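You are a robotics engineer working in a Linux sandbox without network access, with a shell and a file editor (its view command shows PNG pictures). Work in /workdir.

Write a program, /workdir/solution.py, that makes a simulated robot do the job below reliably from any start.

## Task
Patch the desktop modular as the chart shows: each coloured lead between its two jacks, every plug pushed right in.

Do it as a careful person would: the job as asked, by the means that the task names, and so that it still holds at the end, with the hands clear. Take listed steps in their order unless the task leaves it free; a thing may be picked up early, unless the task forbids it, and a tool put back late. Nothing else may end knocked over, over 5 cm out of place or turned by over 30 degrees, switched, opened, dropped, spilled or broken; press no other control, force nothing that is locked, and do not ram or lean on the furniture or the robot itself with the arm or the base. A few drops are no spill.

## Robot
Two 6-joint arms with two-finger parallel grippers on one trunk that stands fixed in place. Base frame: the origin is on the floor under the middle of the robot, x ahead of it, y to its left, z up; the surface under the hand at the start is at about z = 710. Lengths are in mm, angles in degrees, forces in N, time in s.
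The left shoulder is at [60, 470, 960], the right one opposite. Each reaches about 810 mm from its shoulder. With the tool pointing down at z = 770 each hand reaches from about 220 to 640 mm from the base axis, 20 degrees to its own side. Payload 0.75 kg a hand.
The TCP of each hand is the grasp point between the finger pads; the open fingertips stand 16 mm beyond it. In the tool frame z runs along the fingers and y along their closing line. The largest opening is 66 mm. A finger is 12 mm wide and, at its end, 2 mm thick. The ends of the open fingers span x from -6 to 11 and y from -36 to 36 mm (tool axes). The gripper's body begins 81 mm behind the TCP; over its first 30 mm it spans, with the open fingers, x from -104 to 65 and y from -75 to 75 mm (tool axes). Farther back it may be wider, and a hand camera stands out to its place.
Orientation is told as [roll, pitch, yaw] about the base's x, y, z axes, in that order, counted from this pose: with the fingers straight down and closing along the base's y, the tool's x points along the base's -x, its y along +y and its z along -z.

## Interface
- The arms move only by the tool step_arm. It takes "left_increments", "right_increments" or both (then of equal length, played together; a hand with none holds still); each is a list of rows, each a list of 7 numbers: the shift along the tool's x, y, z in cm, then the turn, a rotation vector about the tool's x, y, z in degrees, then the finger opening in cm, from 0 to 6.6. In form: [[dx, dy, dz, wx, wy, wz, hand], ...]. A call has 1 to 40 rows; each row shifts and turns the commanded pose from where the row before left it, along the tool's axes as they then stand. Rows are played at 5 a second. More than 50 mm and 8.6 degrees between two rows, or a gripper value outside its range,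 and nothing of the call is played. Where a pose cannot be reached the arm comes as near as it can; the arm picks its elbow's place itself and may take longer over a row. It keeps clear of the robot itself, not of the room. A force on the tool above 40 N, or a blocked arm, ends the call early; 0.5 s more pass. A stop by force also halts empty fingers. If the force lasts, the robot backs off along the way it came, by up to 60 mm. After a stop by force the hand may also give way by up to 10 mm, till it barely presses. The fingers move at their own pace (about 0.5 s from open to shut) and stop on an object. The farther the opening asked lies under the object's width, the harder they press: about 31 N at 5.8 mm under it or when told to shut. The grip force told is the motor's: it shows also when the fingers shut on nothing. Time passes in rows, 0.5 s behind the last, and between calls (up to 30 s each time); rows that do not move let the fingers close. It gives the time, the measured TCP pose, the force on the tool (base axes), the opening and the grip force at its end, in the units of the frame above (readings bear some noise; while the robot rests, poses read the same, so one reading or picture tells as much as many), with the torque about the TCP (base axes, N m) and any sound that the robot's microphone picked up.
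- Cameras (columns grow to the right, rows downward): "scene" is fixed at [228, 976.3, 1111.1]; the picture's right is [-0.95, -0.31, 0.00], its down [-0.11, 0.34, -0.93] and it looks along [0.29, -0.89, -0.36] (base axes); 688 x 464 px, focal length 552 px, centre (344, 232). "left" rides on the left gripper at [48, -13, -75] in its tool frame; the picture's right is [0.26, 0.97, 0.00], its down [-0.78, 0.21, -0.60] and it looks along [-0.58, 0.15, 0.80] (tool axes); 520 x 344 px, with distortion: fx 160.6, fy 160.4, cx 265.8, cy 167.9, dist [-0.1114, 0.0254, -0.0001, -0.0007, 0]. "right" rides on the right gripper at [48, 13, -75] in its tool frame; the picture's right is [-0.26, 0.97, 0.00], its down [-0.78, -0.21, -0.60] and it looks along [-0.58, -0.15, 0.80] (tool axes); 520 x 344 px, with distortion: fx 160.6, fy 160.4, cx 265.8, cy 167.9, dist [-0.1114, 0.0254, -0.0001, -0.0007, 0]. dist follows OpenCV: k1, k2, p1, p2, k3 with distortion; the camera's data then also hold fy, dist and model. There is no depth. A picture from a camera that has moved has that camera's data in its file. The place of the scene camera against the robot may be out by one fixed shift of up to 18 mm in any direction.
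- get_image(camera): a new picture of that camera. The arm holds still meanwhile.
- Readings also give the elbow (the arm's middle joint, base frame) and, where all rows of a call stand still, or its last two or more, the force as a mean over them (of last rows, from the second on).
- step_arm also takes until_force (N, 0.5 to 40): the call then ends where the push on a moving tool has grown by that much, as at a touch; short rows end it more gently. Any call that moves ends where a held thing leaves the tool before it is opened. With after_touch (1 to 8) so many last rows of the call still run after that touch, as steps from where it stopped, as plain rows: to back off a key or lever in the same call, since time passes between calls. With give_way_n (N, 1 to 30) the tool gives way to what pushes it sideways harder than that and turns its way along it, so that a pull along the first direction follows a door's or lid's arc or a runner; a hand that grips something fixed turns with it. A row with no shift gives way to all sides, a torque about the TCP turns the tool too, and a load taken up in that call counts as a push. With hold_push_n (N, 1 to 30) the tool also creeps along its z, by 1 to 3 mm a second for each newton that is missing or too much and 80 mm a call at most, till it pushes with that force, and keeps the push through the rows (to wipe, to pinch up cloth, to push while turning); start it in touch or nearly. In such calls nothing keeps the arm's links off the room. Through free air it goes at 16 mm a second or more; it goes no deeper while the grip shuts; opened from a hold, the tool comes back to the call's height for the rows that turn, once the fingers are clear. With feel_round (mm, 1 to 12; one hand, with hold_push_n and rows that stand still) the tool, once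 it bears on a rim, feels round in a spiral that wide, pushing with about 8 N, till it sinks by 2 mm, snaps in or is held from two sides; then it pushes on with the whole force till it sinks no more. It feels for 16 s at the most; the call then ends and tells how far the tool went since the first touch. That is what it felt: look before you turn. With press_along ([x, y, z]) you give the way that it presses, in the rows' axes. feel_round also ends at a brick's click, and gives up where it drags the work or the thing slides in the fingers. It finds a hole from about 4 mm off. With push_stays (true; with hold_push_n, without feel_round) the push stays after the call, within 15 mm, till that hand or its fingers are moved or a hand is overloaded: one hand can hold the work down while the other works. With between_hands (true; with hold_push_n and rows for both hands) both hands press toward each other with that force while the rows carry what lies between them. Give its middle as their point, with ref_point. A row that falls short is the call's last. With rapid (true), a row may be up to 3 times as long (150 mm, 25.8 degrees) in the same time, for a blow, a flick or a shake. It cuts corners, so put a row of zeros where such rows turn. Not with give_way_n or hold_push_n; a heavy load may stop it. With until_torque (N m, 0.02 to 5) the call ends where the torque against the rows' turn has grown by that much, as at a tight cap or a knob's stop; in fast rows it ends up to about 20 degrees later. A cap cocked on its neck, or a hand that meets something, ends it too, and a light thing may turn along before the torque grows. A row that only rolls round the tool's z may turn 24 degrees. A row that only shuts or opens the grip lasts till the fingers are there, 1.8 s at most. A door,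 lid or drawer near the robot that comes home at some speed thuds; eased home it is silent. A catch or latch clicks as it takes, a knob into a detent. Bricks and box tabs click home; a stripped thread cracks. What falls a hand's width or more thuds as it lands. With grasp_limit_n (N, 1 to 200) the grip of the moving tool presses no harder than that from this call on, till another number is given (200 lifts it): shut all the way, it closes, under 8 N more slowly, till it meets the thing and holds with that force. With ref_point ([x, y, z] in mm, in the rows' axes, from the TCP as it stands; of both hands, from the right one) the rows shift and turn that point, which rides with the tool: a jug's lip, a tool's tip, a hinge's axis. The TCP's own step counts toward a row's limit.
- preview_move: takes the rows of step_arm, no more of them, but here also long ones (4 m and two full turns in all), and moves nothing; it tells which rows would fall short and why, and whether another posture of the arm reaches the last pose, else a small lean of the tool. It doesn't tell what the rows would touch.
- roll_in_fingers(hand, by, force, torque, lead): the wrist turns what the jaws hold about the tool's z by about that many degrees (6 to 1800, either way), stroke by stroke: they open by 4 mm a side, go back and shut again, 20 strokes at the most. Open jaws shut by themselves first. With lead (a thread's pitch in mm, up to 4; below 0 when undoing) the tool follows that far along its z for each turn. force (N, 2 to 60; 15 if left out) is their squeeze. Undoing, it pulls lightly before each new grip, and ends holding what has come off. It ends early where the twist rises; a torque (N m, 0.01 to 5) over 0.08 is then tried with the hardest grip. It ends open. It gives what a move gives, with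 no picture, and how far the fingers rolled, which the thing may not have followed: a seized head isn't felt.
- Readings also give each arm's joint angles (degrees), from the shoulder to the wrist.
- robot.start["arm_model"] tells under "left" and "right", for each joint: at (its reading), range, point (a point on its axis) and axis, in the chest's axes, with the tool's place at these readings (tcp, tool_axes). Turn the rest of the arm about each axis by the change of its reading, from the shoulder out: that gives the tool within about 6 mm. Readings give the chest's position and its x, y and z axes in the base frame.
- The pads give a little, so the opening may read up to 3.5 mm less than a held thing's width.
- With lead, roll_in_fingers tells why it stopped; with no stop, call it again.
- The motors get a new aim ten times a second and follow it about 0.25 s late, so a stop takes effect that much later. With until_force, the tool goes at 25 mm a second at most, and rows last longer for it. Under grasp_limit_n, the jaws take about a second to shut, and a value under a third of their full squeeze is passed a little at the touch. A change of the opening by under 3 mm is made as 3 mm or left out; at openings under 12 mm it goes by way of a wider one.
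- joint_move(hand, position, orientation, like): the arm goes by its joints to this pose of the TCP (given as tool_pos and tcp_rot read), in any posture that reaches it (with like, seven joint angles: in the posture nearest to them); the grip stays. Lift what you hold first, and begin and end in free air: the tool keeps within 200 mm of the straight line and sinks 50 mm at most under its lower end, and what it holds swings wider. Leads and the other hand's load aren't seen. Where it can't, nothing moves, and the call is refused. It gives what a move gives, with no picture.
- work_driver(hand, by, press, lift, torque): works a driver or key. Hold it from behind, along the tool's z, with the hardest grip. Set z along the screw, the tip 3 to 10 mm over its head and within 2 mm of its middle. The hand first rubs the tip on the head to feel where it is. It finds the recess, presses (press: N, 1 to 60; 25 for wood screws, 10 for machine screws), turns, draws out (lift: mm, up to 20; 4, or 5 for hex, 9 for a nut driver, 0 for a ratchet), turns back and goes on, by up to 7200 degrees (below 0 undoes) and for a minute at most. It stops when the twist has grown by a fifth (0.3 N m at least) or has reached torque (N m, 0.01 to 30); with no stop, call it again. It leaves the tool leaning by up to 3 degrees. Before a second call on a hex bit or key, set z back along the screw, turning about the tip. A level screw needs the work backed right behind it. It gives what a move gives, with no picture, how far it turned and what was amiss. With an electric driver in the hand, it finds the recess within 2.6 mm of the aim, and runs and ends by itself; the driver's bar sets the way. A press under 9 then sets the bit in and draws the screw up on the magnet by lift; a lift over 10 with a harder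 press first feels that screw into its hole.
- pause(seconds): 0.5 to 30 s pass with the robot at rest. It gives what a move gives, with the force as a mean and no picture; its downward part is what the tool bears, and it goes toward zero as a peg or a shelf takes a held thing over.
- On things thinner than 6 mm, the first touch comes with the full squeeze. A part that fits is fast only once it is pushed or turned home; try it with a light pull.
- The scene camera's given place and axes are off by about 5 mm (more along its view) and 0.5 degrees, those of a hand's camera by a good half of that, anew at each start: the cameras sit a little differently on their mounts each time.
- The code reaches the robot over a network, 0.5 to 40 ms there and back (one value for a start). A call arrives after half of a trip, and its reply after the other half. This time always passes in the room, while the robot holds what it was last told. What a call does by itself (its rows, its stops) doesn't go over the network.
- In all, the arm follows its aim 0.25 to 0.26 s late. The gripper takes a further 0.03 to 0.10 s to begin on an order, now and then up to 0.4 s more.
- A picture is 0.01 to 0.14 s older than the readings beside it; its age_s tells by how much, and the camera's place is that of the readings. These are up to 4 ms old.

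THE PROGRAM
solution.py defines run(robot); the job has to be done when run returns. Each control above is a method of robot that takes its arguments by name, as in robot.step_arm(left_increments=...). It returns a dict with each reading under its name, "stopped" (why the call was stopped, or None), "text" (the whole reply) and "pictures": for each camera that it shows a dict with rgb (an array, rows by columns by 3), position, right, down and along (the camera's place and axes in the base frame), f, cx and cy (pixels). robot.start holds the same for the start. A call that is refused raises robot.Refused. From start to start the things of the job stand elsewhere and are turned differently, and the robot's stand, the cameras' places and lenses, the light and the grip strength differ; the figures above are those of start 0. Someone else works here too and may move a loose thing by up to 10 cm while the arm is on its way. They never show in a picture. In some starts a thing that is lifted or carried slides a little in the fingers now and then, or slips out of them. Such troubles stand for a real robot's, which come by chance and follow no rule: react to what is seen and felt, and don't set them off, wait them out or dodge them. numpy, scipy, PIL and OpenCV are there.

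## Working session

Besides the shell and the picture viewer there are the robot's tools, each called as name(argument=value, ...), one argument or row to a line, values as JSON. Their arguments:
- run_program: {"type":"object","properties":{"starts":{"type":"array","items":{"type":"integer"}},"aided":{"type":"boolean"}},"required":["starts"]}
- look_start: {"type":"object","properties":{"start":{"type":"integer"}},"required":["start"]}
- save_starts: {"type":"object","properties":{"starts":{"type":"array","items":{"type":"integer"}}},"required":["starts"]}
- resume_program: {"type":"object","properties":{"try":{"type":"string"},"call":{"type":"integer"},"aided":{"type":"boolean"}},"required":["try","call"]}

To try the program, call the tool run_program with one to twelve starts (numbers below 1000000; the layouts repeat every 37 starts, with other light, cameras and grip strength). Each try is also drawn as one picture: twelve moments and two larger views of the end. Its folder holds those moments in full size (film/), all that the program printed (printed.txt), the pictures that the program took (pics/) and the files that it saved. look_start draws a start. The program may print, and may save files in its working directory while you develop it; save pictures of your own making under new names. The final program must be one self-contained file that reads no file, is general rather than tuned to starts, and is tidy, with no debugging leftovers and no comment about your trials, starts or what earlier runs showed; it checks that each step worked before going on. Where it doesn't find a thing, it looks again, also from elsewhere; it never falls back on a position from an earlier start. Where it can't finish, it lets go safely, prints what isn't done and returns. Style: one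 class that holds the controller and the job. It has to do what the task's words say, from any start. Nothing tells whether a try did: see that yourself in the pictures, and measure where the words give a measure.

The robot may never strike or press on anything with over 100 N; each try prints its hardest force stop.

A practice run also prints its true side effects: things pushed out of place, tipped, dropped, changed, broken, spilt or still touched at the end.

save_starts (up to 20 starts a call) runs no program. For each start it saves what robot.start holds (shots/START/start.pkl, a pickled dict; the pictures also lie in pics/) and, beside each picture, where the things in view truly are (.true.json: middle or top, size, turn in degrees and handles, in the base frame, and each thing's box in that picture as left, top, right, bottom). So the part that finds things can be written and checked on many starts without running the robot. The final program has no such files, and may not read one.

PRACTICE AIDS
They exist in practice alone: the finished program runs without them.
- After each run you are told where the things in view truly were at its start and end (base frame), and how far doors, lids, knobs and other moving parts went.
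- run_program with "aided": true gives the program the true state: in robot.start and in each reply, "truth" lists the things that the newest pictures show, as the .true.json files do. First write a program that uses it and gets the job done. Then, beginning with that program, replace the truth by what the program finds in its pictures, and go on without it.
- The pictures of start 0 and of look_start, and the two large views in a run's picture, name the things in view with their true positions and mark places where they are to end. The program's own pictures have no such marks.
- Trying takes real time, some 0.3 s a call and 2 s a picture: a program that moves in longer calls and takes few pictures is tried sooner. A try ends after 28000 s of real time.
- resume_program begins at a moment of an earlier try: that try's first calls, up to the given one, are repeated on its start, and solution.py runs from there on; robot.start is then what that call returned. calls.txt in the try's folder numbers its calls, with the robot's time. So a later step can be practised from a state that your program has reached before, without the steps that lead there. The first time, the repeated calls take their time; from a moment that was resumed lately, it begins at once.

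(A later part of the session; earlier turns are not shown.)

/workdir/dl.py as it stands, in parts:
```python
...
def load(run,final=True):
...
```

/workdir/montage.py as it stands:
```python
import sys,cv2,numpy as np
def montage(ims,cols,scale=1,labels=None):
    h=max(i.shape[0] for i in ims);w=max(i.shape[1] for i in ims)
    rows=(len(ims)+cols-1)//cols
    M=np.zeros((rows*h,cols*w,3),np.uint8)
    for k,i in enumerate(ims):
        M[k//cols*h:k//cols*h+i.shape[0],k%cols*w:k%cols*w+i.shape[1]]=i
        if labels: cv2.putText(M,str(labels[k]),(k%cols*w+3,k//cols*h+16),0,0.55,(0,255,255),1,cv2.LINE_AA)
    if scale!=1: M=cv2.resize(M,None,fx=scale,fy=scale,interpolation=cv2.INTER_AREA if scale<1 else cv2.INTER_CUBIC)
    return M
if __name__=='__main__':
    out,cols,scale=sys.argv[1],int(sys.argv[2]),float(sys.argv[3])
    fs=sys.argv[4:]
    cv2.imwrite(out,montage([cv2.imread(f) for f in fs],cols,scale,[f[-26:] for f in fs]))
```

```bash
cd /workdir && for s in 7 8 10 13 ; do echo "#### $s"; python3 lg.py 030_start$s | grep -v '^BAD'; done
```

```text
#### 7
P[484,65,743,-2] 
63 pur: R45 [568,-229 y6] m1.2>51HOIST C46,0 hoist[503,-285] T-2 s7:1 s12:1 W1.1/22.0 =51 
97 pur: R36 51 m1.6>51HOIST M11@0.9/12 pull3:-1 forget (5, 1) -> None hoist[503,-285] T-3 s9:1 s15:6 W1.9/22.0 =51 
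132 pur: R33 [521,-260 y-37] m0.9>42 C33,0 T-3 s11:3 s12:1 push29:8SNAP =42 
171 pur: R36 51 m1.5>51 M16@0.7/17 push30:12SNAP 
189 yel: L45 [543,332 y-22] m1.3>01HOIST C46,0 hoist[511,376] T-4 s8:1 s14:6 W0.2/22.0 =01 
234 yel: L45 [533,288 y-31] m1.3>10 width3.6 take_looseFAIL 
250 yel: L36 01 m1.6>01HOIST M16@0.9/15 pull0:-3 forget (0, 1) -> None hoist[511,376] T-4 s11:2 s13:1 W1.4/22.0 =01 
292 yel: L33 [515,362 y42] m0.9>10 C34,0 T1,-2 s9:2 s13:5 push29:13SNAP =10 
339 yel: L36 01 m1.5>01 M13@0.8/11 push31:15SNAP 
359 gre: R45 [609,-310 y8] m1.1>40HOIST C47,1 hoist[523,-287] T-2 s9:1 s13:1 W1.4/21.6 =40 
408 gre: R33 [525,-207 y-21 r10] m0.6>32 C34,2 T-1,-4 s9:1 s15:6 W2.3/22.0 =32 
451 gre: L36 32 m1.6>02 M15@0.9/15 pull0:-7 forget (3, 2) -> None T-2 s9:1 s13:4 push29:20 W0.6/22.0 =02 
495 gre: R54 40 m1.4>40 M15@0.9/14 push30:9SNAP 
517 gre: L36 02 m1.6>02 M30@0.9/29 push31~26 W0.2/22.0 
542 gre: L36 02 m1.5>02 M30@0.9/30 pull21~-30 take_standingFAIL 
560 gre: L36 02 m1.5>02 M21@0.8/21 push30:26 W0.2/22.0 
581 gre: L36 02 m1.5>02 M32@0.7/30 push39:27 W0.3/7.8 
607 gre: L36 02 m1.5>02 M30@0.8/30 pull24:-24 take_standingFAIL 
625 gre: L36 02 m1.4>02 refind[471,50,745,-6]T M25@0.8/24 push32~27 W0.4/22.0 
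654 gre: L36 02 m1.3>02 M30@0.7/30 FORCE push33:28 W0.5/14.3 
683 gre: L36 02 m1.2>02 M31@0.9/30 FORCE pull24:-19 take_standingFAIL 
700 ora: L40 [615,438 y75] m1.0>12HOIST C41,-5(p1.0 m0.8 e0.6) hoist[522,377] T-3 s10:1 s14:4 W1.2/22.0 =12 
746 ora: L25 [470,331 y53] m0.8>32 C25,-0 T2,-1 s8:2 s12:6 push29:18SNAP =32 
793 ora: R36 12 m0.7>50 M18@0.8/17 pull-4:-8 forget (1, 2) -> None T-3 s9:2 s17:6 push31:11SNAP =50 
836 red: R40 [624,-414 y-82 r10] m0.5>52HOIST C41,-1 hoist[539,-288] T-3 s8:1 s15:3 W1.8/22.0 =52 
881 red: L36 52 m1.4>12HOIST M14@0.8 pull-12~-10 forget (5, 2) -> None hoist[522,377] T1,1,1,0,1,-0 s6:3 enterFAIL C33,3 inspect_hold T-3 s9:1 s17~8 W1.1/11.8 =12 
966 red: 
TRUE OK 7 believed 7
#### 8
P[421,-117,742,2] 
82 pur: R45 [559,-394 y3] m1.3>51HOIST C55,2(p0.9 m0.3 e0.7) C49,1 inspect_hold hoist[532,-463] T-1,-4 s8:1 s14:4 W2.2/21.1 =51 
120 pur: R45 [566,-338 y14 r10] m0.9>42 C39,4(p0.9 m0.3 e0.7) C47,6 inspect_hold T-2 s9:1 s15:5 push28:7SNAP =42 
163 pur: R36 51 m1.6>51 M14@0.8/14 push31:11SNAP 
183 yel: L45 [484,174 y-6] m1.4>10HOIST C46,-2 hoist[510,217] T-3 s10:1 s15:5 W0.7/22.0 =10 
228 yel: L33 [487,168 y23] m0.9>01 C33,1 T-3 s8:1 s13:2 push29:11SNAP =01 
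266 yel: R36 10 m1.6>10 M18@0.9/17 push32:16SNAP 
291 gre: R40 [467,-488 y-137] m1.2>40HOIST C41,0(p0.8 m0.5 e0.6) C41,-0 inspect_hold hoist[512,-444] T-3 s8:1 s15:4 W0.7/8.5 =40 
338 gre: R54 40 m1.4>40HOIST M15@0.9/15 pull2:-10 forget (4, 0) -> None hoist[512,-444] T-2 s9:2 s16~9 W1.6/14.8 =40 
383 gre: R45 [604,-438 y4 r10] m0.8>02 take_looseFAIL 
393 gre: R45 [604,-439 y3 r-10] m0.4>02 C45,4 T-3 s7:1 s12:1 push30:7SNAP =02 
442 gre: R54 40 m1.4>40 OOR M18@0.9/17 push32:8SNAP 
462 blu: L45 [709,247 y-1] m1.0>11HOIST C47,-10 hoist[510,217] T-1,-3 s9:1 s14:6 W0.6/22.0 =11 
515 blu: L33 [521,156 y31 r-10] m0.5>22 C33,0 T-2 s9:2 s12:3 push29~19SNAP =22 
562 blu: R54 11 m1.6>31 M15@0.7/15 pull-16~-16 forget (1, 1) -> None T-1,0,-0,-0,-2 s8:1 s8:9 enterFAIL C52,-1 inspect_hold T2,-1 s7:3 s13:7 push28:12SNAP =31 
646 ora: L45 [599,209 y-6] m1.2>11HOIST C46,0 hoist[530,217] T0,1,1,1,1,-1 s8:1 s13:5 W1.2/22.0 =11 
709 ora: L33 [461,183 y36] m0.9>32 C34,0 T-2 s10:1 s14~8 push26:21 W0.3/22.0 =32 
764 ora: R36 11 m1.6>50 M15@0.6/15 width13.4 gripFAIL take_standingFAIL 
782 ora: R54 11 m1.5>50 M18@0.6/15 pull-0:-9 forget (1, 1) -> None T-5 s10:1 s12:1 push32:7SNAP =50 
826 ora: 
TRUE OK 9 believed 9
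#### 10
OOR 
54 pur: R45 [561,-228 y1] m1.3>51HOIST C46,0 hoist[490,-284] T-2,-4 s11:2 s14:6 W0.9/21.6 =51 
93 pur: R33 [491,-200 y-20 r10] m0.6>42 C34,2 T-2 s9:3 s13:4 push21~20 W0.2/22.0 =42 
142 pur: R36 51 m1.5>51 M15@0.8/14 push30:12SNAP 
157 pur: R54 42 m1.6>42 M21@0.9/20 push31:7SNAP 
170 yel: OOR L45 [562,328 y0] m1.3>01HOIST C46,0 hoist[455,382] T1,1,-2 s10:1 s18~10 W1.0/22.0 =01 
223 yel: OOR L33 [426,354 y48] m1.2>10 C38,-0 T-4 s7:1 s14:6 push24:16 W1.0/22.0 =10 
272 yel: L36 01 m1.6>01 M20@0.9/19 push31:11SNAP 
288 yel: L36 10 m1.5>10 M25@0.9/23 push32:14SNAP 
304 gre: R45 [575,-266 y1] m1.3>40HOIST C47,0 hoist[530,-288] T-2,-3 s11:1 s14:5 W1.0/22.0 =40 
353 gre: L36 40 m1.5>02HOIST M15@0.8/14 pull-2:-7 forget (4, 0) -> None hoist[455,382] T-4 s7:1 s13:2 W1.4/21.1 =02 
402 gre: L40 [455,457 y75] m1.3>40 C40,-1 T-4 s9:1 s12:3 push29:12SNAP =40 
447 gre: L36 02 m1.6>02 M12@0.8/12 push29:10SNAP 
464 ora: L45 [556,411 y30] m1.4>11HOIST C45,-0 hoist[515,377] T1,-0 s7:2 s15:8 W1.1/22.0 =11 
516 ora: L33 [542,369 y47] m0.9>32 C30,-4 T2,-0 s7:3 enterFAIL C37,-3 inspect_hold T-4 s10:3 s14:7 push28:7SNAP =32 
577 ora: R36 11 m1.0>50 M18@0.8/17 pull1~-22 forget (1, 1) -> None T-2 s2:4 T-2,-2,-2,-2,-2,-4 s8:2 enterFAIL C28,-3 inspect_hold refind[403,56,743,-6]T T2,1,1,-3 s7:1 s13:3 push28~18SNAP =50 
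679 blu: L40 [422,310,726 y63] m1.5>11HOIST C40,-0 hoist[515,377] T-2 s9:3 s13:4 W2.0/22.0 =11 
733 blu: L54 11 m1.6>11HOIST M16@0.8/15 pull2:-3 forget (1, 1) -> None hoist[515,377] T-2 s3:1 T-2,-5 s11:2 s13:1 W1.4/10.8 =11 
788 blu: L45 [557,300 y-36] m1.3>31 C46,1(p0.8 m0.4 e0.9) C47,1 inspect_hold T-3 s11:2 s15:4 push30~12SNAP =31 
831 blu: L54 11 m1.4>22 M13@0.8/12 pull3:-4 forget (1, 1) -> None T-4 s8:1 s12:3 push32:7SNAP =22 
864 red: 
TRUE OK 10 believed 10
#### 13
P[362,-3,743,1] 
53 yel: L45 [585,287 y12] m1.3>01HOIST C45,-1 hoist[428,341] T0,-2 s9:2 s15~8 W1.4/21.3 =01 
90 yel: L40 [442,248 y8 r-10] m0.4>10 C40,-0 T-1,-5 s9:1 s12:3 push31~20SNAP =10 
136 yel: L36 01 m1.6>01 M17@0.9/16 push31:12SNAP 
153 pur: R45 [509,-227 y23] m1.2>51HOIST C47,3(p1.0 m0.4 e0.7) C47,2 inspect_hold hoist[531,-316] T-1,-1,-3 s10:4 s15~8 W0.9/21.1 =51 
207 pur: R45 [519,-260 y-6] m1.4>42 C44,0 T-3 s10:2 s14:4 push28:21 W0.5/18.4 =42 
252 pur: R36 51 m1.5>51 M15@0.7/15 push31:10SNAP 
270 pur: R54 42 m1.5>42 M29@0.9/29 push33~26 W0.3/15.1 
291 pur: R54 42 m1.5>42 M30@0.9/30 pull25:-24 take_standingFAIL 
308 pur: L46 42 m1.5>42 M26@0.9/26 OOR push30~21 W0.2/22.0 
335 pur: L54 42 m1.5>42 M30@0.9/30 push32~29 W0.4/22.0 
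358 pur: L36 42 m1.5>42 M32@0.7/30 pull24~-30 take_standingFAIL 
376 pur: L36 42 m1.5>42 M26@0.6/25 push32~27 W0.0/22.0 
400 pur: R46 42 m1.4>42 M30@0.9/30 push32~30 W-0.0/22.0 
426 pur: R36 42 m1.4>42 M31@0.8/30 FORCE pull25~-29 take_standingFAIL 
446 pur: R54 42 m1.4>42 M26@0.9/25 FORCE push32~30 W0.3/19.5 
470 ora: L45 [524,373 y0] m1.4>02HOIST C46,2 hoist[528,344] T-4 s8:1 s14:3 W0.6/19.6 =02 
519 ora: L33 [500,314 y46] m0.7>32 strain24 guideFAIL(-10,23,-21) take_looseFAIL 
531 ora: L25 [500,313 y45] m0.4>20 C27,-2 T-4 s9:1 s14~9 W0.7/22.0 =20 
571 ora: L54 02 m1.5>32 M17@1.0/15 pull2:-4 forget (0, 2) -> None T-2 s3:5 T-2,-4 s4:1 T-2,-3,-3 guideFAIL(2,-5,5) enterFAIL C47,-2 inspect_hold guideFAIL(1,-4,4) enterFAIL C47,-3 inspect_hold T-5 s9:1 s12:4 W0.2/22.0 =02 
673 ora: R36 02 m1.1>50 M15@0.8/15 pull-16:-13 forget (0, 2) -> None T-2 s9:1 s17~9 push31:15SNAP =50 
719 ora: R46 20 m1.6>32 M16@0.9/14 width13.0 gripFAIL take_standingFAIL 
732 ora: R54 20 m1.5>32 M15@0.9/14 FORCE pull-3~-25 take_standingFAIL 
754 ora: R54 20 m1.5>32 M5@0.0/31t81 width0.0 gripFAIL take_standingFAIL 
765 ora: R46 20 m1.5>32 M26@0.0/31t81 width0.0 forget (2, 0) -> None gripFAIL take_standingFAIL 
776 ora: L-15 [426,31,752 y176] m-2.7>None take_looseFAIL 
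792 ora: R54 50 m1.3>50HOIST M30@0.5/30 width13.3 gripFAIL take_standingFAIL 
814 ora: R-15 [426,30,752 y173 r-10] m-3.8>None take_looseFAIL 
835 gre: R45 [665,-296 y-24] m1.0>40HOIST C46,-3 hoist[531,-316] T-0,-0,-4 s11:3 s14:4 W2.4/7.2 =40 
886 gre: R33 [535,-237 y-18 r10] m0.4>02 C39,2 T-3 s3:4 T-3,-3,-2,-3,-3,-5 s13:3 s-10~-8 enterFAIL C39,1 inspect_hold T-2 s3:5 T-1,-3 s11:3 s12:1 push14~21 W0.9/24.2 =02 
996 gre: 
TRUE OK 5 believed 4
```

```bash
cd /workdir && for s in 23 34 ; do echo "#### $s"; python3 lg.py 030_start$s ; done
```

```text
#### 23
P[372,-80,741,-1] 
53 pur: R25 [646,-269 y-4] m0.7>51HOIST C25,2 hoist[441,-395] T-3 s10:2 s16:7 W1.5/22.0 =51 
88 pur: R33 [436,-352 y-36] m1.1>42 C21,1 C35,1 inspect_hold T-4 s9:1 s14:3 push31~13SNAP =42 
129 pur: R36 51 m1.6>51 M18@0.9/17 push31:10SNAP 
148 yel: L45 [515,231 y7] m1.4>01HOIST C44,1 hoist[528,266] T2,-1 s8:2 s12:5 W2.0/22.0 =01 
195 yel: L33 [532,183 y18 r-10] m0.5>10 C34,1 T-5 s8:1 s14:3 push29:9SNAP =10 
232 yel: L36 01 m1.6>01 M16@0.9/16 push30:17SNAP 
250 gre: R45 [533,-362 y-15] m1.4>40HOIST C47,-0 hoist[521,-394] T-2 s10:3 s14:4 W0.7/7.7 =40 
294 gre: R33 [497,-365 y-41] m0.9>02 C43,6(p0.8 m0.5 e0.8) C43,6 inspect_hold T-6 s6:1 T-6,-5,-6,-6,-6,-6,-6 enterFAIL C33,5 inspect_hold T-2 s2:4 T-2,-3,-3,-3,-3,-3,-3 enterFAIL C20,5 inspect_hold T-3 s7:1 s11~9 W1.8/22.0 =52 
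432 gre: R46 52 m1.6>02 M10@0.8/10 pull-3:-4 forget (5, 2) -> None T0 clear_mouth T-2 s4:1 T0,-4 s8:1 s16~10 push30:15SNAP =02 
491 gre: R54 40 m1.4>40 M11@0.6/14 push27:14SNAP 
512 red: R45 [660,-406 y25] m1.2>52HOIST C45,0 hoist[521,-394] T-3 s6:1 T-1,-4 s11:1 s13:1 W1.3/19.3 =52 
565 red: R45 [510,-379 y-13] m1.4>30 C46,2 T-4 s9:1 s15:2 push31:8SNAP =30 
610 red: R46 52 m1.6>12 M12@0.9 pull-0:-1 forget (5, 2) -> None T-1,1,0,1,0,0,0,0 enterFAIL C43,0 inspect_hold T-3 s10:1 s19~8 push31:8SNAP =12 
689 ora: L45 [616,287 y-12] m1.1>00HOIST C47,3 hoist[528,266] T-2 s8:2 s14:6 W0.9/21.0 =00 
737 ora: R54 00 m0.6>50HOIST M19@0.8/17 width13.9 gripFAIL take_standingFAIL 
763 ora: L25 [624,234 y52 r-10] m-0.0>21 C25,1 T1,2,2,4,2,4,1 s1:4 T3 enterFAIL inspect_hold T1,3,3,3,3,2 s-1:5 T2 s1:3 T1 s-1:1 enterFAIL inspect_hold refind[395,-66,743,1]T T0,1,1,-1 s9:5 s18~8 W-0.0/25.2 =41 
914 ora: 
BAD blue (0, 0) [537.0, 387.0, 717.0] 90 
BAD blue (0, 0) [527.0, 348.0, 717.0] 90 
BAD orange (4, 1) [392.0, -161.0, 766.0] 1 
BAD orange (0, 0) [431.0, 87.0, 766.0] 1 
TRUE OK 6 believed 8
#### 34
P[463,10,741,-4] 
53 pur: R25 [666,-249 y-29 r10] m0.1>51HOIST C25,0 hoist[452,-325] T-2 s9:1 s13:5 W1.5/22.0 =51 
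92 pur: R33 [446,-266 y-28] m1.2>42 C34,0 T-4 s9:4 s17~9 push30~15SNAP =42 
136 pur: R54 51 m1.5>51 M14@0.9/14 push30:15SNAP 
154 yel: L45 [546,291 y4] m1.4>01HOIST C46,0 hoist[523,331] T2,-0 s8:1 s13:4 W1.4/22.0 =01 
201 yel: L33 [518,295 y32] m1.2>10 C35,0 T1,-0 s8:2 s14:4 push30:15SNAP =10 
250 yel: L36 01 m1.6>01 M17@0.8/16 push31:12SNAP 
268 gre: R45 [536,-310 y-14] m1.4>40HOIST C48,1 hoist[532,-332] T-2,-5 s9:1 s13:5 W0.4/19.2 =40 
322 gre: L36 40 m0.9>02HOIST M17@0.4/15 pull-1:-25 forget (4, 0) -> None FORCE hoist[523,331] T4,4,4,4,4,4,3,3 enterFAIL C26,4 inspect_hold T1,-1 s7:3 enterFAIL C25,4 inspect_hold T1,-1 s9:3 s15:4 W1.9/22.0 =11 
438 gre: L45 [551,393 y54] m1.4>02 C55,-1(p0.9 m0.8 e0.6) C52,-0 inspect_hold T-1 clear_mouth T-1,-4 s12:2 s13:1 push32~7SNAP =02 
493 gre: R36 11 m1.2>40 M19@0.8/17 FORCE pull14~-21 take_standingFAIL 
516 gre: L46 11 m1.6>40 M13@0.8/12 pull-16:-18 forget (1, 1) -> None T2,3,2,3,3,3 strain14 strain14 strain16 T3,2 s-2:1 enterFAIL C41,2 inspect_hold T1,-2 s7:1 s18~9 FORCE push18:1 W0.2/26.2 =40 
615 gre: R54 40 m1.3>40 M22@0.9/19 push32~12SNAP 
639 red: R33 [683,-385 y16] m0.9>52HOIST guideFAIL(5,0,4) take_looseFAIL 
654 red: R45 [672,-347 y13 r10] m0.7>52HOIST C47,2 hoist[532,-332] T-2 s4:1 T-1,-1,-2,-1,-2 s9:2 s14:2 W1.1/21.4 =52 
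719 red: R45 [569,-305 y-12] m1.4>30 C46,3 T-3 s10:2 s12:1 push31:12SNAP =30 
763 red: R36 52 m1.6>12 M13@0.8 pull3:-2 forget (5, 2) -> None T-4 s10:3 s17~8 push30:11SNAP =12 
803 ora: 
BAD blue (0, 0) [631.0, 456.0, 717.0] 90 
BAD blue (0, 0) [627.0, 418.0, 717.0] 90 
BAD orange (0, 0) [564.0, 352.0, 717.0] 90 
BAD orange (0, 0) [558.0, 337.0, 717.0] 90 
TRUE OK 6 believed 8
```

```bash
cd /workdir; awk '$1>=236 && $1<=308' runs/030_start13/log.txt | grep -E 'slide|heard|caught|measure_st|close_on' | cut -c1-420; grep -c . runs/030_start13/calls.txt; sed -n '244,250p' runs/030_start13/calls.txt | cut -c1-200
```

```text
236  slide 12 12:1(1.9,-0.7) 14:4(1.9,-0.9)
245  slide 37 14:1(1.6,-0.6) 16:6(1.9,-1.1) 18:8(1.9,-1.1) 20:11(2.0,-0.6) 20:13(1.8,-0.7) 24~19(1.3,-0.3) 25:18(1.3,-0.3) 28:21(1.2,-0.3)
246    heard snap
249  is_caught 0.5/18.4 -> True
256  measure_standing (5, 1)[(769, 1)] -> (14.81, 0.73)
261  close_on 11.9 tilt 36.0 pad [-1.   0.   7.4] -> 11.90
267    heard snap
267  slide 37 17:1(0.4,-0.1) 17:2(0.4,-0.3) 20~8(-1.0,0.1) 21:8(-0.2,0.0) 26~16(-1.6,0.7) 31:10(-1.5,0.8) SNAP
274  measure_standing (4, 2)[(755, 0)] -> (29.00, 0.92)
277  close_on 12.6 tilt 54.1 pad [ 0.3 -0.   7.6] -> 12.60
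284  slide 37 29:1(-0.0,-0.3) 30~7(0.5,-0.8) 30~11(0.7,-0.9) 31~14(0.1,-0.9) 31~17(0.1,-0.9) 32~21(0.4,-1.1) 33~26(0.3,-1.1)
288  is_caught 0.3/15.1 -> True
294  measure_standing (4, 2)[(754, 0)] -> (30.50, 0.95)
297  close_on 11.9 tilt 54.1 pad [-0.2  0.   7.2] -> 11.90
305  slide 4 30:-1(-0.0,-0.2) 30~-7(-0.7,-0.5) 30~-10(-0.7,-0.6) 29~-14(-0.4,-0.6) 28~-16(-0.6,-0.5) 27~-19(-0.6,-0.4) 26~-22(-0.7,-0.1) 25:-24(-0.9,-0.0)
1029
244 381.6 s step_arm
245 382.4 s step_arm
246 383.1 s step_arm
247 383.8 s step_arm
248 384.6 s step_arm
249 385.3 s step_arm
250 386.0 s step_arm
```

```bash
cd /workdir && awk '$1>=618 && $1<=668' runs/030_start0/log.txt | grep -vE 'slide|  T ' | cut -c1-200; cat t_w.py; ls runs/030_start0/film runs/030_start0/pics | head -30
```

```text
619  measure_hold open 11.9 -> hold([45.9  0.   0.5 -0.5 -0.2] p 0.93 m 0.91 e 0.86)
619  take_loose  -> True
627  ring 4 [-0.5  0.4 -0.7]
632  enter_jack (3, 1) q [  42.   39.   96. -108.  -34.   72.] -> ([390.4  26.8 743.6], 12.02)
640    heard snap
643  deliver  -> (3, 1)
643 ==== blue  t 1817 cpu 56 rss 294
643  plan_move  -> grasp(left tilt 54 (0, 2) m 1.5) to (2, 2)
644  strain 18 F [ 20. -11. -17.]
645  follow left at [390.  59. 853.] snag {'left'} open 25.7 -> False
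647  strain 22 F [  2.   9. -12.]
648  follow left at [389.  97. 887.] snag {'left'} open 25.7 -> False
649    STOP step_arm 'stopped in row 4 (left hand): the force on the tool passed its limit at 40 N (the readings are from after the stop); the commanded pose is now the measured one'
650  swing_to left to [  33.   18.  109. -124.  -45.   79.] -> True
656  measure_standing (0, 2)[(754, 0)] -> (14.06, 0.01)
663  close_on 24.7  -> 1.10
666  grip_standing  -> None
666  take_standing  -> False
666 ==== blue  t 1973 cpu 58 rss 294
666  plan_move  -> grasp(left tilt 54 (0, 2) m 1.4) to (2, 2)
import sys
from dl import *
ims=[];lab=[]
for a in sys.argv[1:]:
    run,n=a.split(':'); run=run if 'start' in run else LAST.split('_')[0]+'_start'+run
    if run!=globals().get('LAST'): b,V=load(run); LAST=run
    v=min(V,key=lambda v:abs(v.n-int(n))); px(v)
    im=(255*(v.rgb[...,::-1]/255)**0.7).astype(np.uint8)[::-1,::-1].copy() if v.tool[1][2,0]<-0.2 else (255*(v.rgb[...,::-1]/255)**0.7).astype(np.uint8).copy()
    ims.append(im[:, 60:460]); lab.append(f'{run[9:]}:{v.n} {v.tag[:8]}')
cv2.imwrite('v.png',montage(ims,3,1,lab))
runs/030_start0/film:
00_0s.png
01_43s.png
02_101s.png
03_149s.png
04_211s.png
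05_332s.png
06_461s.png
07_712s.png
08_835s.png
09_980s.png
10_1206s.png
11_1349s.png

runs/030_start0/pics:
000_left.json
000_left.png
000_right.json
000_right.png
000_scene.json
000_scene.png
006_left.json
006_left.png
008_left.json
008_left.png
011_left.json
011_left.png
013_left.json
013_left.png
016_left.json
```

```bash
cd /workdir && python3 t_w.py 030_start0:627 0:632 0:656; python3 - <<'E'
from dl import *
b,V=load('030_start0')
L=pickle.load(open('runs/030_start0/log.pkl','rb'))
for c in L['calls'][638:652]:
    print([x if not isinstance(x,(dict,np.ndarray)) else (x if isinstance(x,np.ndarray) else {k:v for k,v in x.items() if k.startswith('left') and ('pos' in k or 'force' in k)}) for x in c[:5]] if 0 else str(c)[:330].replace('\n',' '))
E
```

```text
(747, 'step_arm', {'stopped': None, 'time_s': 1077.7, 'left_tool_pos': [323.8, 430.5, 991.6], 'left_tcp_rot': [-1.4, 0.3, -0.5], 'left_ft_force': [5.3, -1.2, -0.4], 'left_ft_torque': [-0.06, -0.13, 0.03], 'left_opening': 25.9, 'left_finger_force': 0.1, 'left_joint angles': [7.4, -15.7, 0.0, 119.9, 1.5, 75.9, 6.5], 'left_elbow': 
(748, 'step_arm', {'stopped': None, 'time_s': 1078.8, 'left_tool_pos': [323.8, 430.6, 991.6], 'left_tcp_rot': [-1.4, 0.3, -0.5], 'left_ft_force': [5.2, 0.8, -0.4], 'left_ft_torque': [-0.05, -0.07, 0.02], 'left_opening': 25.9, 'left_finger_force': 0.2, 'left_joint angles': [7.4, -15.7, 0.0, 119.9, 1.5, 75.9, 6.5], 'left_elbow': [
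(749, 'step_arm', {'stopped': None, 'time_s': 1079.9, 'left_tool_pos': [323.7, 430.6, 991.6], 'left_tcp_rot': [-1.4, 0.3, -0.5], 'left_ft_force': [5.0, -0.4, -0.5], 'left_ft_torque': [-0.04, -0.1, 0.02], 'left_opening': 25.9, 'left_finger_force': 0.1, 'left_joint angles': [7.4, -15.7, 0.0, 119.9, 1.5, 75.9, 6.5], 'left_elbow': [
(750, 'step_arm', {'stopped': None, 'time_s': 1081.8, 'left_tool_pos': [323.6, 430.6, 991.6], 'left_tcp_rot': [-1.4, 0.3, -0.5], 'left_ft_force': [4.1, -0.6, -0.7], 'left_mean force': [3.92, -0.55, -0.66], 'left_ft_torque': [-0.09, -0.13, 0.04], 'left_opening': 25.9, 'left_finger_force': 0.0, 'left_joint angles': [7.4, -15.7, 0.
(751, 'step_arm', {'stopped': None, 'time_s': 1084.6, 'left_tool_pos': [416.1, 160.0, 896.0], 'left_tcp_rot': [-6.9, 1.6, -1.1], 'left_ft_force': [-4.5, 4.8, 1.0], 'left_mean force': [-5.8, 4.3, 1.06], 'left_ft_torque': [0.22, 0.16, -0.06], 'left_opening': 25.9, 'left_finger_force': 0.0, 'left_joint angles': [38.3, 25.5, 0.0, 86
(753, 'step_arm', {'stopped': None, 'time_s': 1085.9, 'left_tool_pos': [392.3, 234.4, 922.7], 'left_tcp_rot': [-4.2, 3.1, -3.9], 'left_ft_force': [8.7, -5.5, -2.9], 'left_ft_torque': [-0.25, -0.19, 0.04], 'left_opening': 25.9, 'left_finger_force': 0.0, 'left_joint angles': [32.8, 14.4, 0.0, 98.0, 5.6, 68.5, 26.9], 'left_elbow': 
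(754, 'step_arm', {'stopped': None, 'time_s': 1087.0, 'left_tool_pos': [369.5, 304.7, 948.0], 'left_tcp_rot': [-3.1, 3.6, -4.9], 'left_ft_force': [8.2, -4.5, -2.6], 'left_ft_torque': [-0.24, -0.23, 0.06], 'left_opening': 25.9, 'left_finger_force': 0.1, 'left_joint angles': [25.7, 3.7, 0.0, 107.5, 4.5, 71.1, 19.4], 'left_elbow': 
(755, 'step_arm', {'stopped': None, 'time_s': 1088.1, 'left_tool_pos': [345.3, 378.4, 974.7], 'left_tcp_rot': [-2.4, 2.1, -3.4], 'left_ft_force': [7.8, -1.7, -1.6], 'left_ft_torque': [-0.17, -0.25, 0.05], 'left_opening': 25.9, 'left_finger_force': 0.0, 'left_joint angles': [15.9, -7.7, 0.0, 115.4, 3.0, 73.9, 11.7], 'left_elbow':
(756, 'step_arm', {'stopped': None, 'time_s': 1089.4, 'left_tool_pos': [324.9, 430.4, 992.2], 'left_tcp_rot': [-1.6, 0.5, -0.6], 'left_ft_force': [8.8, -1.2, 1.3], 'left_mean force': [7.49, -1.09, 0.81], 'left_ft_torque': [0.05, 0.15, -0.02], 'left_opening': 25.9, 'left_finger_force': 0.1, 'left_joint angles': [7.3, -15.4, 0.0, 
(757, 'step_arm', {'stopped': None, 'time_s': 1092.8, 'left_tool_pos': [324.6, 430.6, 992.1], 'left_tcp_rot': [-1.6, 0.5, -0.6], 'left_ft_force': [7.1, -0.1, 1.3], 'left_mean force': [6.7, -1.25, 1.05], 'left_ft_torque': [0.02, 0.1, -0.04], 'left_opening': 25.9, 'left_finger_force': 0.0, 'left_joint angles': [7.2, -15.4, 0.0, 11
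(759, 'step_arm', {'stopped': None, 'time_s': 1095.0, 'left_tool_pos': [324.4, 430.6, 992.0], 'left_tcp_rot': [-1.6, 0.5, -0.6], 'left_ft_force': [5.9, -1.5, 0.8], 'left_ft_torque': [0.03, 0.14, -0.05], 'left_opening': 25.9, 'left_finger_force': 0.0, 'left_joint angles': [7.2, -15.4, 0.0, 119.6, 1.7, 76.2, 6.2], 'left_elbow': [3
(760, 'step_arm', {'stopped': None, 'time_s': 1096.1, 'left_tool_pos': [324.4, 430.6, 992.0], 'left_tcp_rot': [-1.6, 0.5, -0.5], 'left_ft_force': [6.4, -0.8, 0.5], 'left_ft_torque': [0.06, 0.1, -0.01], 'left_opening': 25.9, 'left_finger_force': 0.1, 'left_joint angles': [7.2, -15.5, 0.0, 119.6, 1.7, 76.2, 6.2], 'left_elbow': [38
(761, 'step_arm', {'stopped': None, 'time_s': 1097.2, 'left_tool_pos': [324.1, 430.6, 992.0], 'left_tcp_rot': [-1.6, 0.5, -0.5], 'left_ft_force': [5.4, -0.6, 0.5], 'left_ft_torque': [0.04, 0.1, 0.0], 'left_opening': 25.9, 'left_finger_force': 0.0, 'left_joint angles': [7.2, -15.5, 0.0, 119.6, 1.7, 76.2, 6.2], 'left_elbow': [36.8
(762, 'step_arm', {'stopped': None, 'time_s': 1099.0, 'left_tool_pos': [324.0, 430.6, 992.0], 'left_tcp_rot': [-1.6, 0.5, -0.5], 'left_ft_force': [4.9, -0.8, 0.3], 'left_mean force': [5.41, -0.73, 0.17], 'left_ft_torque': [0.02, 0.12, 0.0], 'left_opening': 25.9, 'left_finger_force': 0.0, 'left_joint angles': [7.2, -15.5, 0.0, 11
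```

View /workdir/v.png

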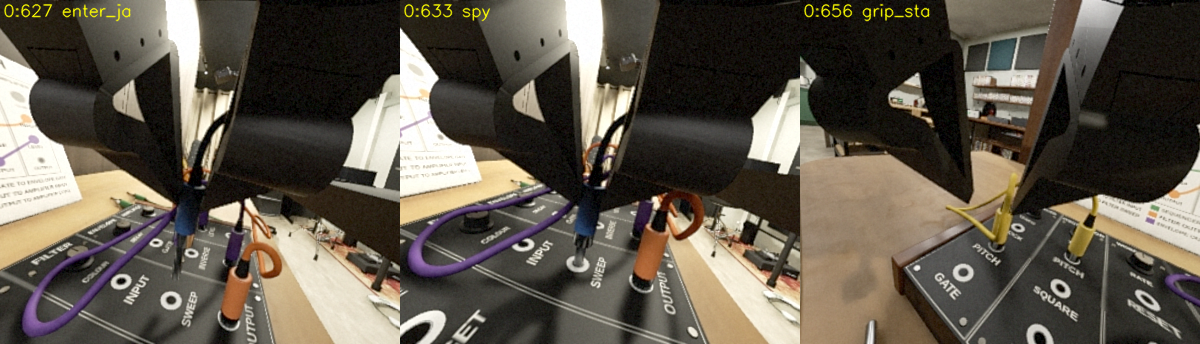

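```bash
cd /workdir && for s in 0 2 5 7 8 10 13 23 34; do grep -E 'slide 4 ' runs/030_start$s/log.txt | sed "s/^/$s: /; s/  slide 4//" | awk 'NF>9' | cut -c1-330; done | head -24
```

```text
0: 900 30:-1(0.1,-0.4) 30:-7(0.4,-0.5) 28~-10(0.5,-0.3) 28:-11(0.5,-0.6) 27~-17(1.0,-0.0) 27:-19(1.0,-0.4) 25~-25(1.3,0.2) 25:-28(1.2,0.1)
5: 716 26:-1(-0.0,-0.7) 25:-6(-0.3,-0.9) 25~-9(0.2,-1.0) 23~-11(0.5,-0.8) 23:-12(0.6,-0.8) 21~-18(1.0,-0.7) 21:-19(1.0,-0.5) 18~-27(1.5,0.1)
7: 557 30:-1(-0.1,0.5) 30:-7(-0.3,0.4) 29~-9(-0.9,0.3) 29~-12(-1.0,0.4) 28~-15(-0.8,-0.1) 27~-18(-0.7,0.0) 25~-20(-0.6,-0.2) 25:-22(-0.4,-0.1) 21~-30(4.7,-1.0)
7: 622 30:-1(-0.2,0.1) 29~-7(-0.3,-0.0) 29~-10(-0.3,0.5) 28~-12(-0.4,0.4) 27~-15(-0.3,1.0) 26~-18(-0.3,1.3) 24~-21(0.2,2.6) 24:-24(0.2,2.5)
13: 305 30:-1(-0.0,-0.2) 30~-7(-0.7,-0.5) 30~-10(-0.7,-0.6) 29~-14(-0.4,-0.6) 28~-16(-0.6,-0.5) 27~-19(-0.6,-0.4) 26~-22(-0.7,-0.1) 25:-24(-0.9,-0.0)
13: 373 30:-1(-0.3,-0.1) 30:-6(-0.3,-0.3) 30~-8(-0.6,-0.0) 29~-11(-0.2,0.5) 29~-13(-0.2,0.5) 28~-17(0.2,0.8) 27~-20(0.5,2.1) 27:-23(0.6,2.1) 24~-30(1.3,4.0)
13: 443 30:-1(-1.0,0.6) 29:-5(-1.0,0.8) 29~-7(-1.1,0.7) 29~-10(-0.6,0.2) 28~-12(-0.7,0.1) 27~-15(0.2,0.0) 27~-17(0.2,0.1) 26~-21(0.3,0.1) 25~-24(0.3,-0.9) 25~-29(0.6,0.5)
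13: 751 15:-1(-0.6,0.1) 14:-6(-0.5,0.2) 13~-9(-0.2,-0.0) 12~-11(0.2,0.1) 11:-12(0.3,0.1) 10~-17(1.3,0.1) 10:-19(1.4,0.2) -3~-25(5.2,20.9)
```

```bash
cd /workdir && for s in 0 2 5 7 8 10 13 23 34; do grep -E 'slide 4 ' runs/030_start$s/log.txt | sed "s/^/$s: /; s/  slide 4//" | awk 'NF<=9' | grep -E -- '-(1[2-9]|2[0-9])\(' | cut -c1-330; done | head -24; python3 - <<'E'
import re,glob
# entering slides: depth/force profile statistics
rows=[]
for f in sorted(glob.glob('runs/030_start*/log.txt')):
    for l in open(f):
        if ' slide 4 ' in l:
            st=re.findall(r'(-?\d+)[:~](-?\d+)\(',l)
            if st: rows.append((int(st[0][0]),min(int(b) for a,b in st)))
import collections
d=collections.defaultdict(list)
for a,b in rows: d[a].append(-b)
for k in sorted(d): print(k,sorted(d[k]))
E
```

```text
5: 144 17:-1(-0.0,0.1) 17:-6(-0.1,0.1) 12~-9(1.7,-0.3) 12:-10(2.1,-0.2) -22~-18(7.4,-10.9)
5: 397 17:-1(0.2,-0.5) 17:-6(-0.2,-0.5) 14~-9(1.0,-0.4) 11:-10(1.3,-0.3) -7:-12(3.4,5.0)
7: 697 30:-1(-0.8,0.0) 30:-7(-0.9,0.1) 29~-9(-0.9,-0.1) 28~-12(-0.5,-0.4) 28:-13(-0.5,-0.1) 24~-19(2.1,0.7) 24:-19(2.1,1.1)
8: 582 15:-1(-0.1,-1.3) 15:-6(0.1,-1.3) 14~-9(1.0,-1.3) 11~-11(1.1,-1.4) 11:-11(1.1,-1.4) -16~-16(11.1,6.3)
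10: 595 18:-1(-0.5,-0.2) 18:-5(-0.6,0.1) 15~-8(0.4,0.5) 15:-8(0.1,0.2) 12~-13(1.2,0.6) 11:-14(1.5,1.1) 1~-22(6.6,1.8)
13: 690 15:-1(-0.3,-0.3) 15:-6(-0.3,0.0) 12~-9(1.7,-0.5) 10:-10(1.1,-0.6) -16:-13(6.4,4.5)
34: 347 12:-1(-0.3,-0.4) 11:-5(0.1,-0.7) 8~-8(2.1,-0.1) 7:-9(1.6,-0.0) 6:-16(1.5,0.4) 5:-18(1.8,0.4) -1:-25(5.7,1.1)
34: 513 19:-1(-1.0,-0.6) 18:-5(-0.3,-0.4) 16~-7(0.5,-0.7) 16:-8(0.4,-0.7) 15~-13(0.9,-0.2) 15:-15(0.9,-0.2) 14~-21(1.0,-0.3)
34: 535 12:-1(-0.1,-0.0) 11:-6(-0.2,-0.0) 9~-9(0.6,-0.6) 9:-10(0.4,-0.3) 6~-17(1.5,-1.5) -16:-18(9.0,-2.6)
6 [4]
7 [1]
8 [1]
11 [9]
12 [4, 18, 25]
13 [7]
14 [3, 10, 10]
15 [6, 7, 8, 9, 13, 16, 25]
16 [7, 7, 7, 8, 9]
17 [6, 8, 12, 18]
18 [10, 11, 22]
19 [8, 21]
26 [27]
30 [19, 24, 24, 28, 29, 30, 30]
```

```bash
cd /workdir && cat dl.py; sed -n 60,172p src/20_vision.py; cat t_hov.py
```

```text
import pickle,cv2,numpy as np,glob,sys
from job import *
from montage import montage
np.set_printoptions(suppress=True,linewidth=200,precision=2)
def load(run,final=True):
    run=f'runs/{run}' if not run.startswith('runs') else run
    L=pickle.load(open(run+'/log.pkl','rb')); b=Patcher.__new__(Patcher); b.panel=L['panel']; b.errors=L['errors']; b.chart=L['chart']; b.plugged={}; b.calls=L['calls']; b.log=L; b.white=L.get('white',{}); b.standing={}; b.seated=set()
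    V=[]
    F=sorted([f for f in glob.glob(run+'/pics/*.png') if 'scene' not in f and not f.split('/')[-1].startswith('000')],key=lambda f:int(f.split('/')[-1].split('_')[0])); F=F[len(F)-len(L['views']):]
    for d,f in zip(L['views'],F):
        v=SimpleNamespace(**d); v.file=f; V.append(v); assert v.hand in f
        if final: b.place_camera(v,b.errors[v.hand])
    return b,V
def px(v):
    im=cv2.imread(v.file); v.rgb=im[...,::-1].astype(np.float32); v.free=Patcher.free_of_fingers(v,v.open); return v
def show(v,gamma=0.8):
    im=(255*(px(v).rgb[...,::-1]/255)**gamma).astype(np.uint8).copy()
    cs,_=cv2.findContours((v.free<0.5).astype(np.uint8),cv2.RETR_LIST,cv2.CHAIN_APPROX_NONE); cv2.drawContours(im,cs,-1,(255,0,255),1); return im
def tplugs(v): return [t for t in (v.truth or []) if t['name'].endswith('plug')]
def scatter(x,y,c=None,w=270,h=190,yl=None,title=''):
    im=np.full((h,w,3),255,np.uint8); x=np.array(x,float); y=np.array(y,float); yl=yl or (y.min()-1e-6,y.max()+1e-6)
    X=lambda a:int(8+(a-x.min())/(np.ptp(x)+1e-9)*(w-16)); Y=lambda a:int(h-8-(a-yl[0])/(yl[1]-yl[0])*(h-16))
    cv2.line(im,(0,Y(0)),(w,Y(0)),(200,200,200)); cv2.line(im,(X(0),0),(X(0),h),(200,200,200)); cv2.rectangle(im,(0,0),(w-1,h-1),(0,0,0))
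    for i in range(len(x)): cv2.circle(im,(X(x[i]),Y(y[i])),2,(0,0,220) if c is not None and c[i]>0 else (220,0,0),-1)
    cv2.putText(im,f'{title} x {x.min():.2f}..{x.max():.2f} y {yl[0]:.1f}..{yl[1]:.1f}',(3,12),0,0.38,(0,0,0),1,cv2.LINE_AA); return im


PARTS, TEMPLATE, PART_MEANS = plug_template()


def plug_outline():
    """Pairs of points just inside and just outside a plug's edges, with the weights of their paint and their metal."""
    pairs = []
    for along, radius, weights in ((np.linspace(-9, 0, 5), 7.0, (0.2, 0)), ((4.5, 7, 9.5), 5.7, (0, 0.1)),
                                   (np.linspace(18, 36, 7), 2.9, (0, 0.2))):
        pairs += [((s, side * (radius - 0.9), 0), (s, side * (radius + 0.9), 0), np.array(weights) / 2 / len(along))
                  for s in along for side in (-1, 1)]
    for x in np.linspace(-0.6, 0.6, 5):
        rim = 7 * x, 7 * np.sqrt(1 - x * x)
        pairs += [((0.9, *rim), (2.7, *rim), (0.25 / 5, 0)), ((38.6 - x * x, 2.2 * x, 2.4), (41.0 - x * x, 2.2 * x, 2.4), (0, 0.25 / 5))]
    return [np.array(column, float) for column in zip(*pairs)]


INSIDE, OUTSIDE, EDGE_WEIGHTS = plug_outline()
PAINTED = np.array([(s, x, np.sqrt(49 - x * x)) for s in np.linspace(-27, 0.5, 12) for x in (-3.5, 0, 3.5)])
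UNPAINTED = np.array([(s, x, 6) for s in (4, 6, 8) for x in (-3, 0, 3)] + [(s, 0, 1) for s in (-38, -40)]
                     + [(s, x, 0) for s in (-9, -4) for x in (-8.5, 8.5)], float)
METAL = np.array([(s, x, 2.5) for s in np.linspace(6, 38, 17) for x in (-1, 1)])
BEYOND = np.array([(s, x, 2.5) for s in np.linspace(41.5, 50, 5) for x in (-1, 1)])


def on_plugs(view, centres, axes, points):
    """Pixels of points given as (along, across, toward the camera), for many plug poses."""
    across = unit(np.cross(axes, centres - view.position))
    return project(view, centres[:, None] + points @ np.stack([axes, across, np.cross(axes, across)], 1))


def near_plug_evidence(view, centres, axes):
    """For a plug close to the camera and above wood: how well its paint, its metal and its outline are seen."""
    painted, unpainted, metal, beyond = (pick_up(view.cues, on_plugs(view, centres, axes, points)).mean(1)
                                         for points in (PAINTED, UNPAINTED, METAL, BEYOND))
    inside, outside = (pick_up(view.contrasts, on_plugs(view, centres, axes, points)) for points in (INSIDE, OUTSIDE))
    return (painted[:, 1] - unpainted[:, 1], metal[:, 2] - 0.5 * beyond[:, 2],
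            np.sum(np.tanh(1.5 * (inside - outside)) * EDGE_WEIGHTS, axis=(1, 2)))


def sample_plug(view, centres, axes):
    """For many plug poses: by part, how much of it is in sight and the mean of each of the picture's cues."""
    values = pick_up(view.cues, on_plugs(view, centres, axes, TEMPLATE))
    sight = values[..., 0] @ PART_MEANS
    means = [(values[..., k] * values[..., 0]) @ PART_MEANS / (sight + 1e-3) for k in range(1, values.shape[-1])]
    return [dict(zip(PARTS, table.T)) for table in [sight] + means]


def loose_plug_evidence(view, centres, axes):
    """How well a picture shows a painted barrel, a dark relief and a bare shaft, and how much of them it sees."""
    sight, paint, grey, light = sample_plug(view, centres, axes)

    def seen(*parts):
        return np.minimum(2.5 * np.min([sight[part] for part in parts], axis=0), 1)

    barrel = paint["barrel"] - 0.8 * paint["by barrel"] - 0.4 * paint["collar"] - 0.3 * paint["shaft"]
    darker = 0.6 * light["barrel"] + 0.4 * np.minimum(light["by relief"], light["barrel"] + 0.4) - light["relief"]
    relief = np.tanh(darker / 0.6) + 0.6 * paint["cable"] - 0.9 * paint["by cable"] - 0.3 * paint["relief"]
    metal = (0.35 * grey["collar"] + 0.65 * grey["shaft"] - grey["by shaft"]
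             + 0.5 * grey["by shaft"] * np.tanh((light["shaft"] - light["by shaft"]) / 0.4))
    return (barrel * seen("barrel", "by barrel"), relief * seen("barrel", "relief", "by relief"),
            metal * seen("collar", "shaft", "by shaft"), seen("barrel", "by barrel"))


def loose_plug_score(views, centres, axes):
    barrel, relief, metal, seen = np.sum([loose_plug_evidence(view, centres, axes) for view in views], axis=0)
    return (barrel + 0.4 * relief + 0.5 * metal) / np.maximum(seen, 0.5 * len(views) + 0.5)


def climb(score, start, spread, rounds=7, tries=160):
    """Maximise a score of many parameter sets by sampling ever closer around the best."""
    draws = np.random.default_rng(0).standard_normal((rounds, tries, len(start)))
    draws[:, 0] = 0
    best, spread = np.array(start, float), np.array(spread, float)
    for draw in draws:
        values = best + draw * spread
        scores = score(values)
        leaders = values[np.argsort(-scores)[:tries // 10]]
        best, spread = leaders[:4].mean(0), 0.35 * spread + 0.65 * leaders.std(0)
    return best, float(score(best[None])[0])


def direction(yaw, pitch):
    yaw, pitch = np.radians(yaw), np.radians(pitch)
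    return np.stack([np.cos(yaw) * np.cos(pitch), np.sin(yaw) * np.cos(pitch), np.sin(pitch) + 0 * yaw], -1)


def hold_axes(axis, outward, tilt):
    """Tool axes for holding a plug from the outward side, with the hand leaning toward its cable by a tilt."""
    sin, cos = np.sin(np.radians(tilt)), np.cos(np.radians(tilt))
    x, z = cos * axis + sin * outward, sin * axis - cos * outward
    return np.column_stack([x, np.cross(z, x), z])


def hold_at(centre, axis):
    """How a plug with about this centre and axis in the tool's frame lies between the fingers."""
    tilt = np.degrees(np.arctan2(axis[2], axis[0]))
    centre, axis = centre * [1, 0, 1], direction(0.0, tilt)
    return SimpleNamespace(pad=centre + GRIP_AT * axis, axis=axis, centre=centre, values=np.array([tilt, 0.0, 0, 0, 0]),
                           paint=1.0, edges=1.0)


def make_hold(tilt, standing):
    """How a plug is to lie in the tool's frame when it is taken off the desk, or out of a jack."""
    reach = 8.0 if standing else 16 - (6.5 - 6 * np.sin(np.radians(abs(tilt)))) / np.cos(np.radians(tilt))
    axis = direction(0.0, tilt)
    return hold_at(reach * UP - GRIP_AT * axis, axis)


def is_firm(hold):
    """Whether a hold is good enough to put the plug in a jack with."""
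    return 8 < hold.values[0] < 64 and -11 < hold.values[1] < 7 and hold.paint > 0.2 and hold.edges > 0.5
from dl import *
rows=[];ims=[];lab=[]
for run in sys.argv[1:]:
    b,V=load(run); col=None
    marks=[(int(l.split()[0]),l.split()[2]) for l in open(f'runs/{run}/log.txt') if ' ==== ' in l]
    for v in V:
        if v.tag!='enter_jack' or not v.hold or (run.endswith('t8') and v.n>770): continue
        col=[c for n,c in marks if n<=v.n][-1]
        c=v.tool[0]+v.tool[1]@v.hold.centre
        T=[t for t in tplugs(v) if t['name'].startswith(col) and length(np.array(t['centre'])-c)<25]
        rows.append((run,v.n,col,T[0] if T else None,c,v.tool[1]@v.hold.axis,hasattr(v.hold,'edges')))
print(len(rows),sum(r[3] is not None for r in rows)); print(rows[0])
print(sorted([r[3].get('tilt',0) for r in rows if r[3]]))
for r in rows:
    if r[3] and r[3].get('tilt',0)>=5: print(r[0],r[1],r[2],r[3]['tilt'],r[3].get('turn'),r[3].get('yaw'),(r[3]['centre']-r[4]).round(),r[5],r[6])
```

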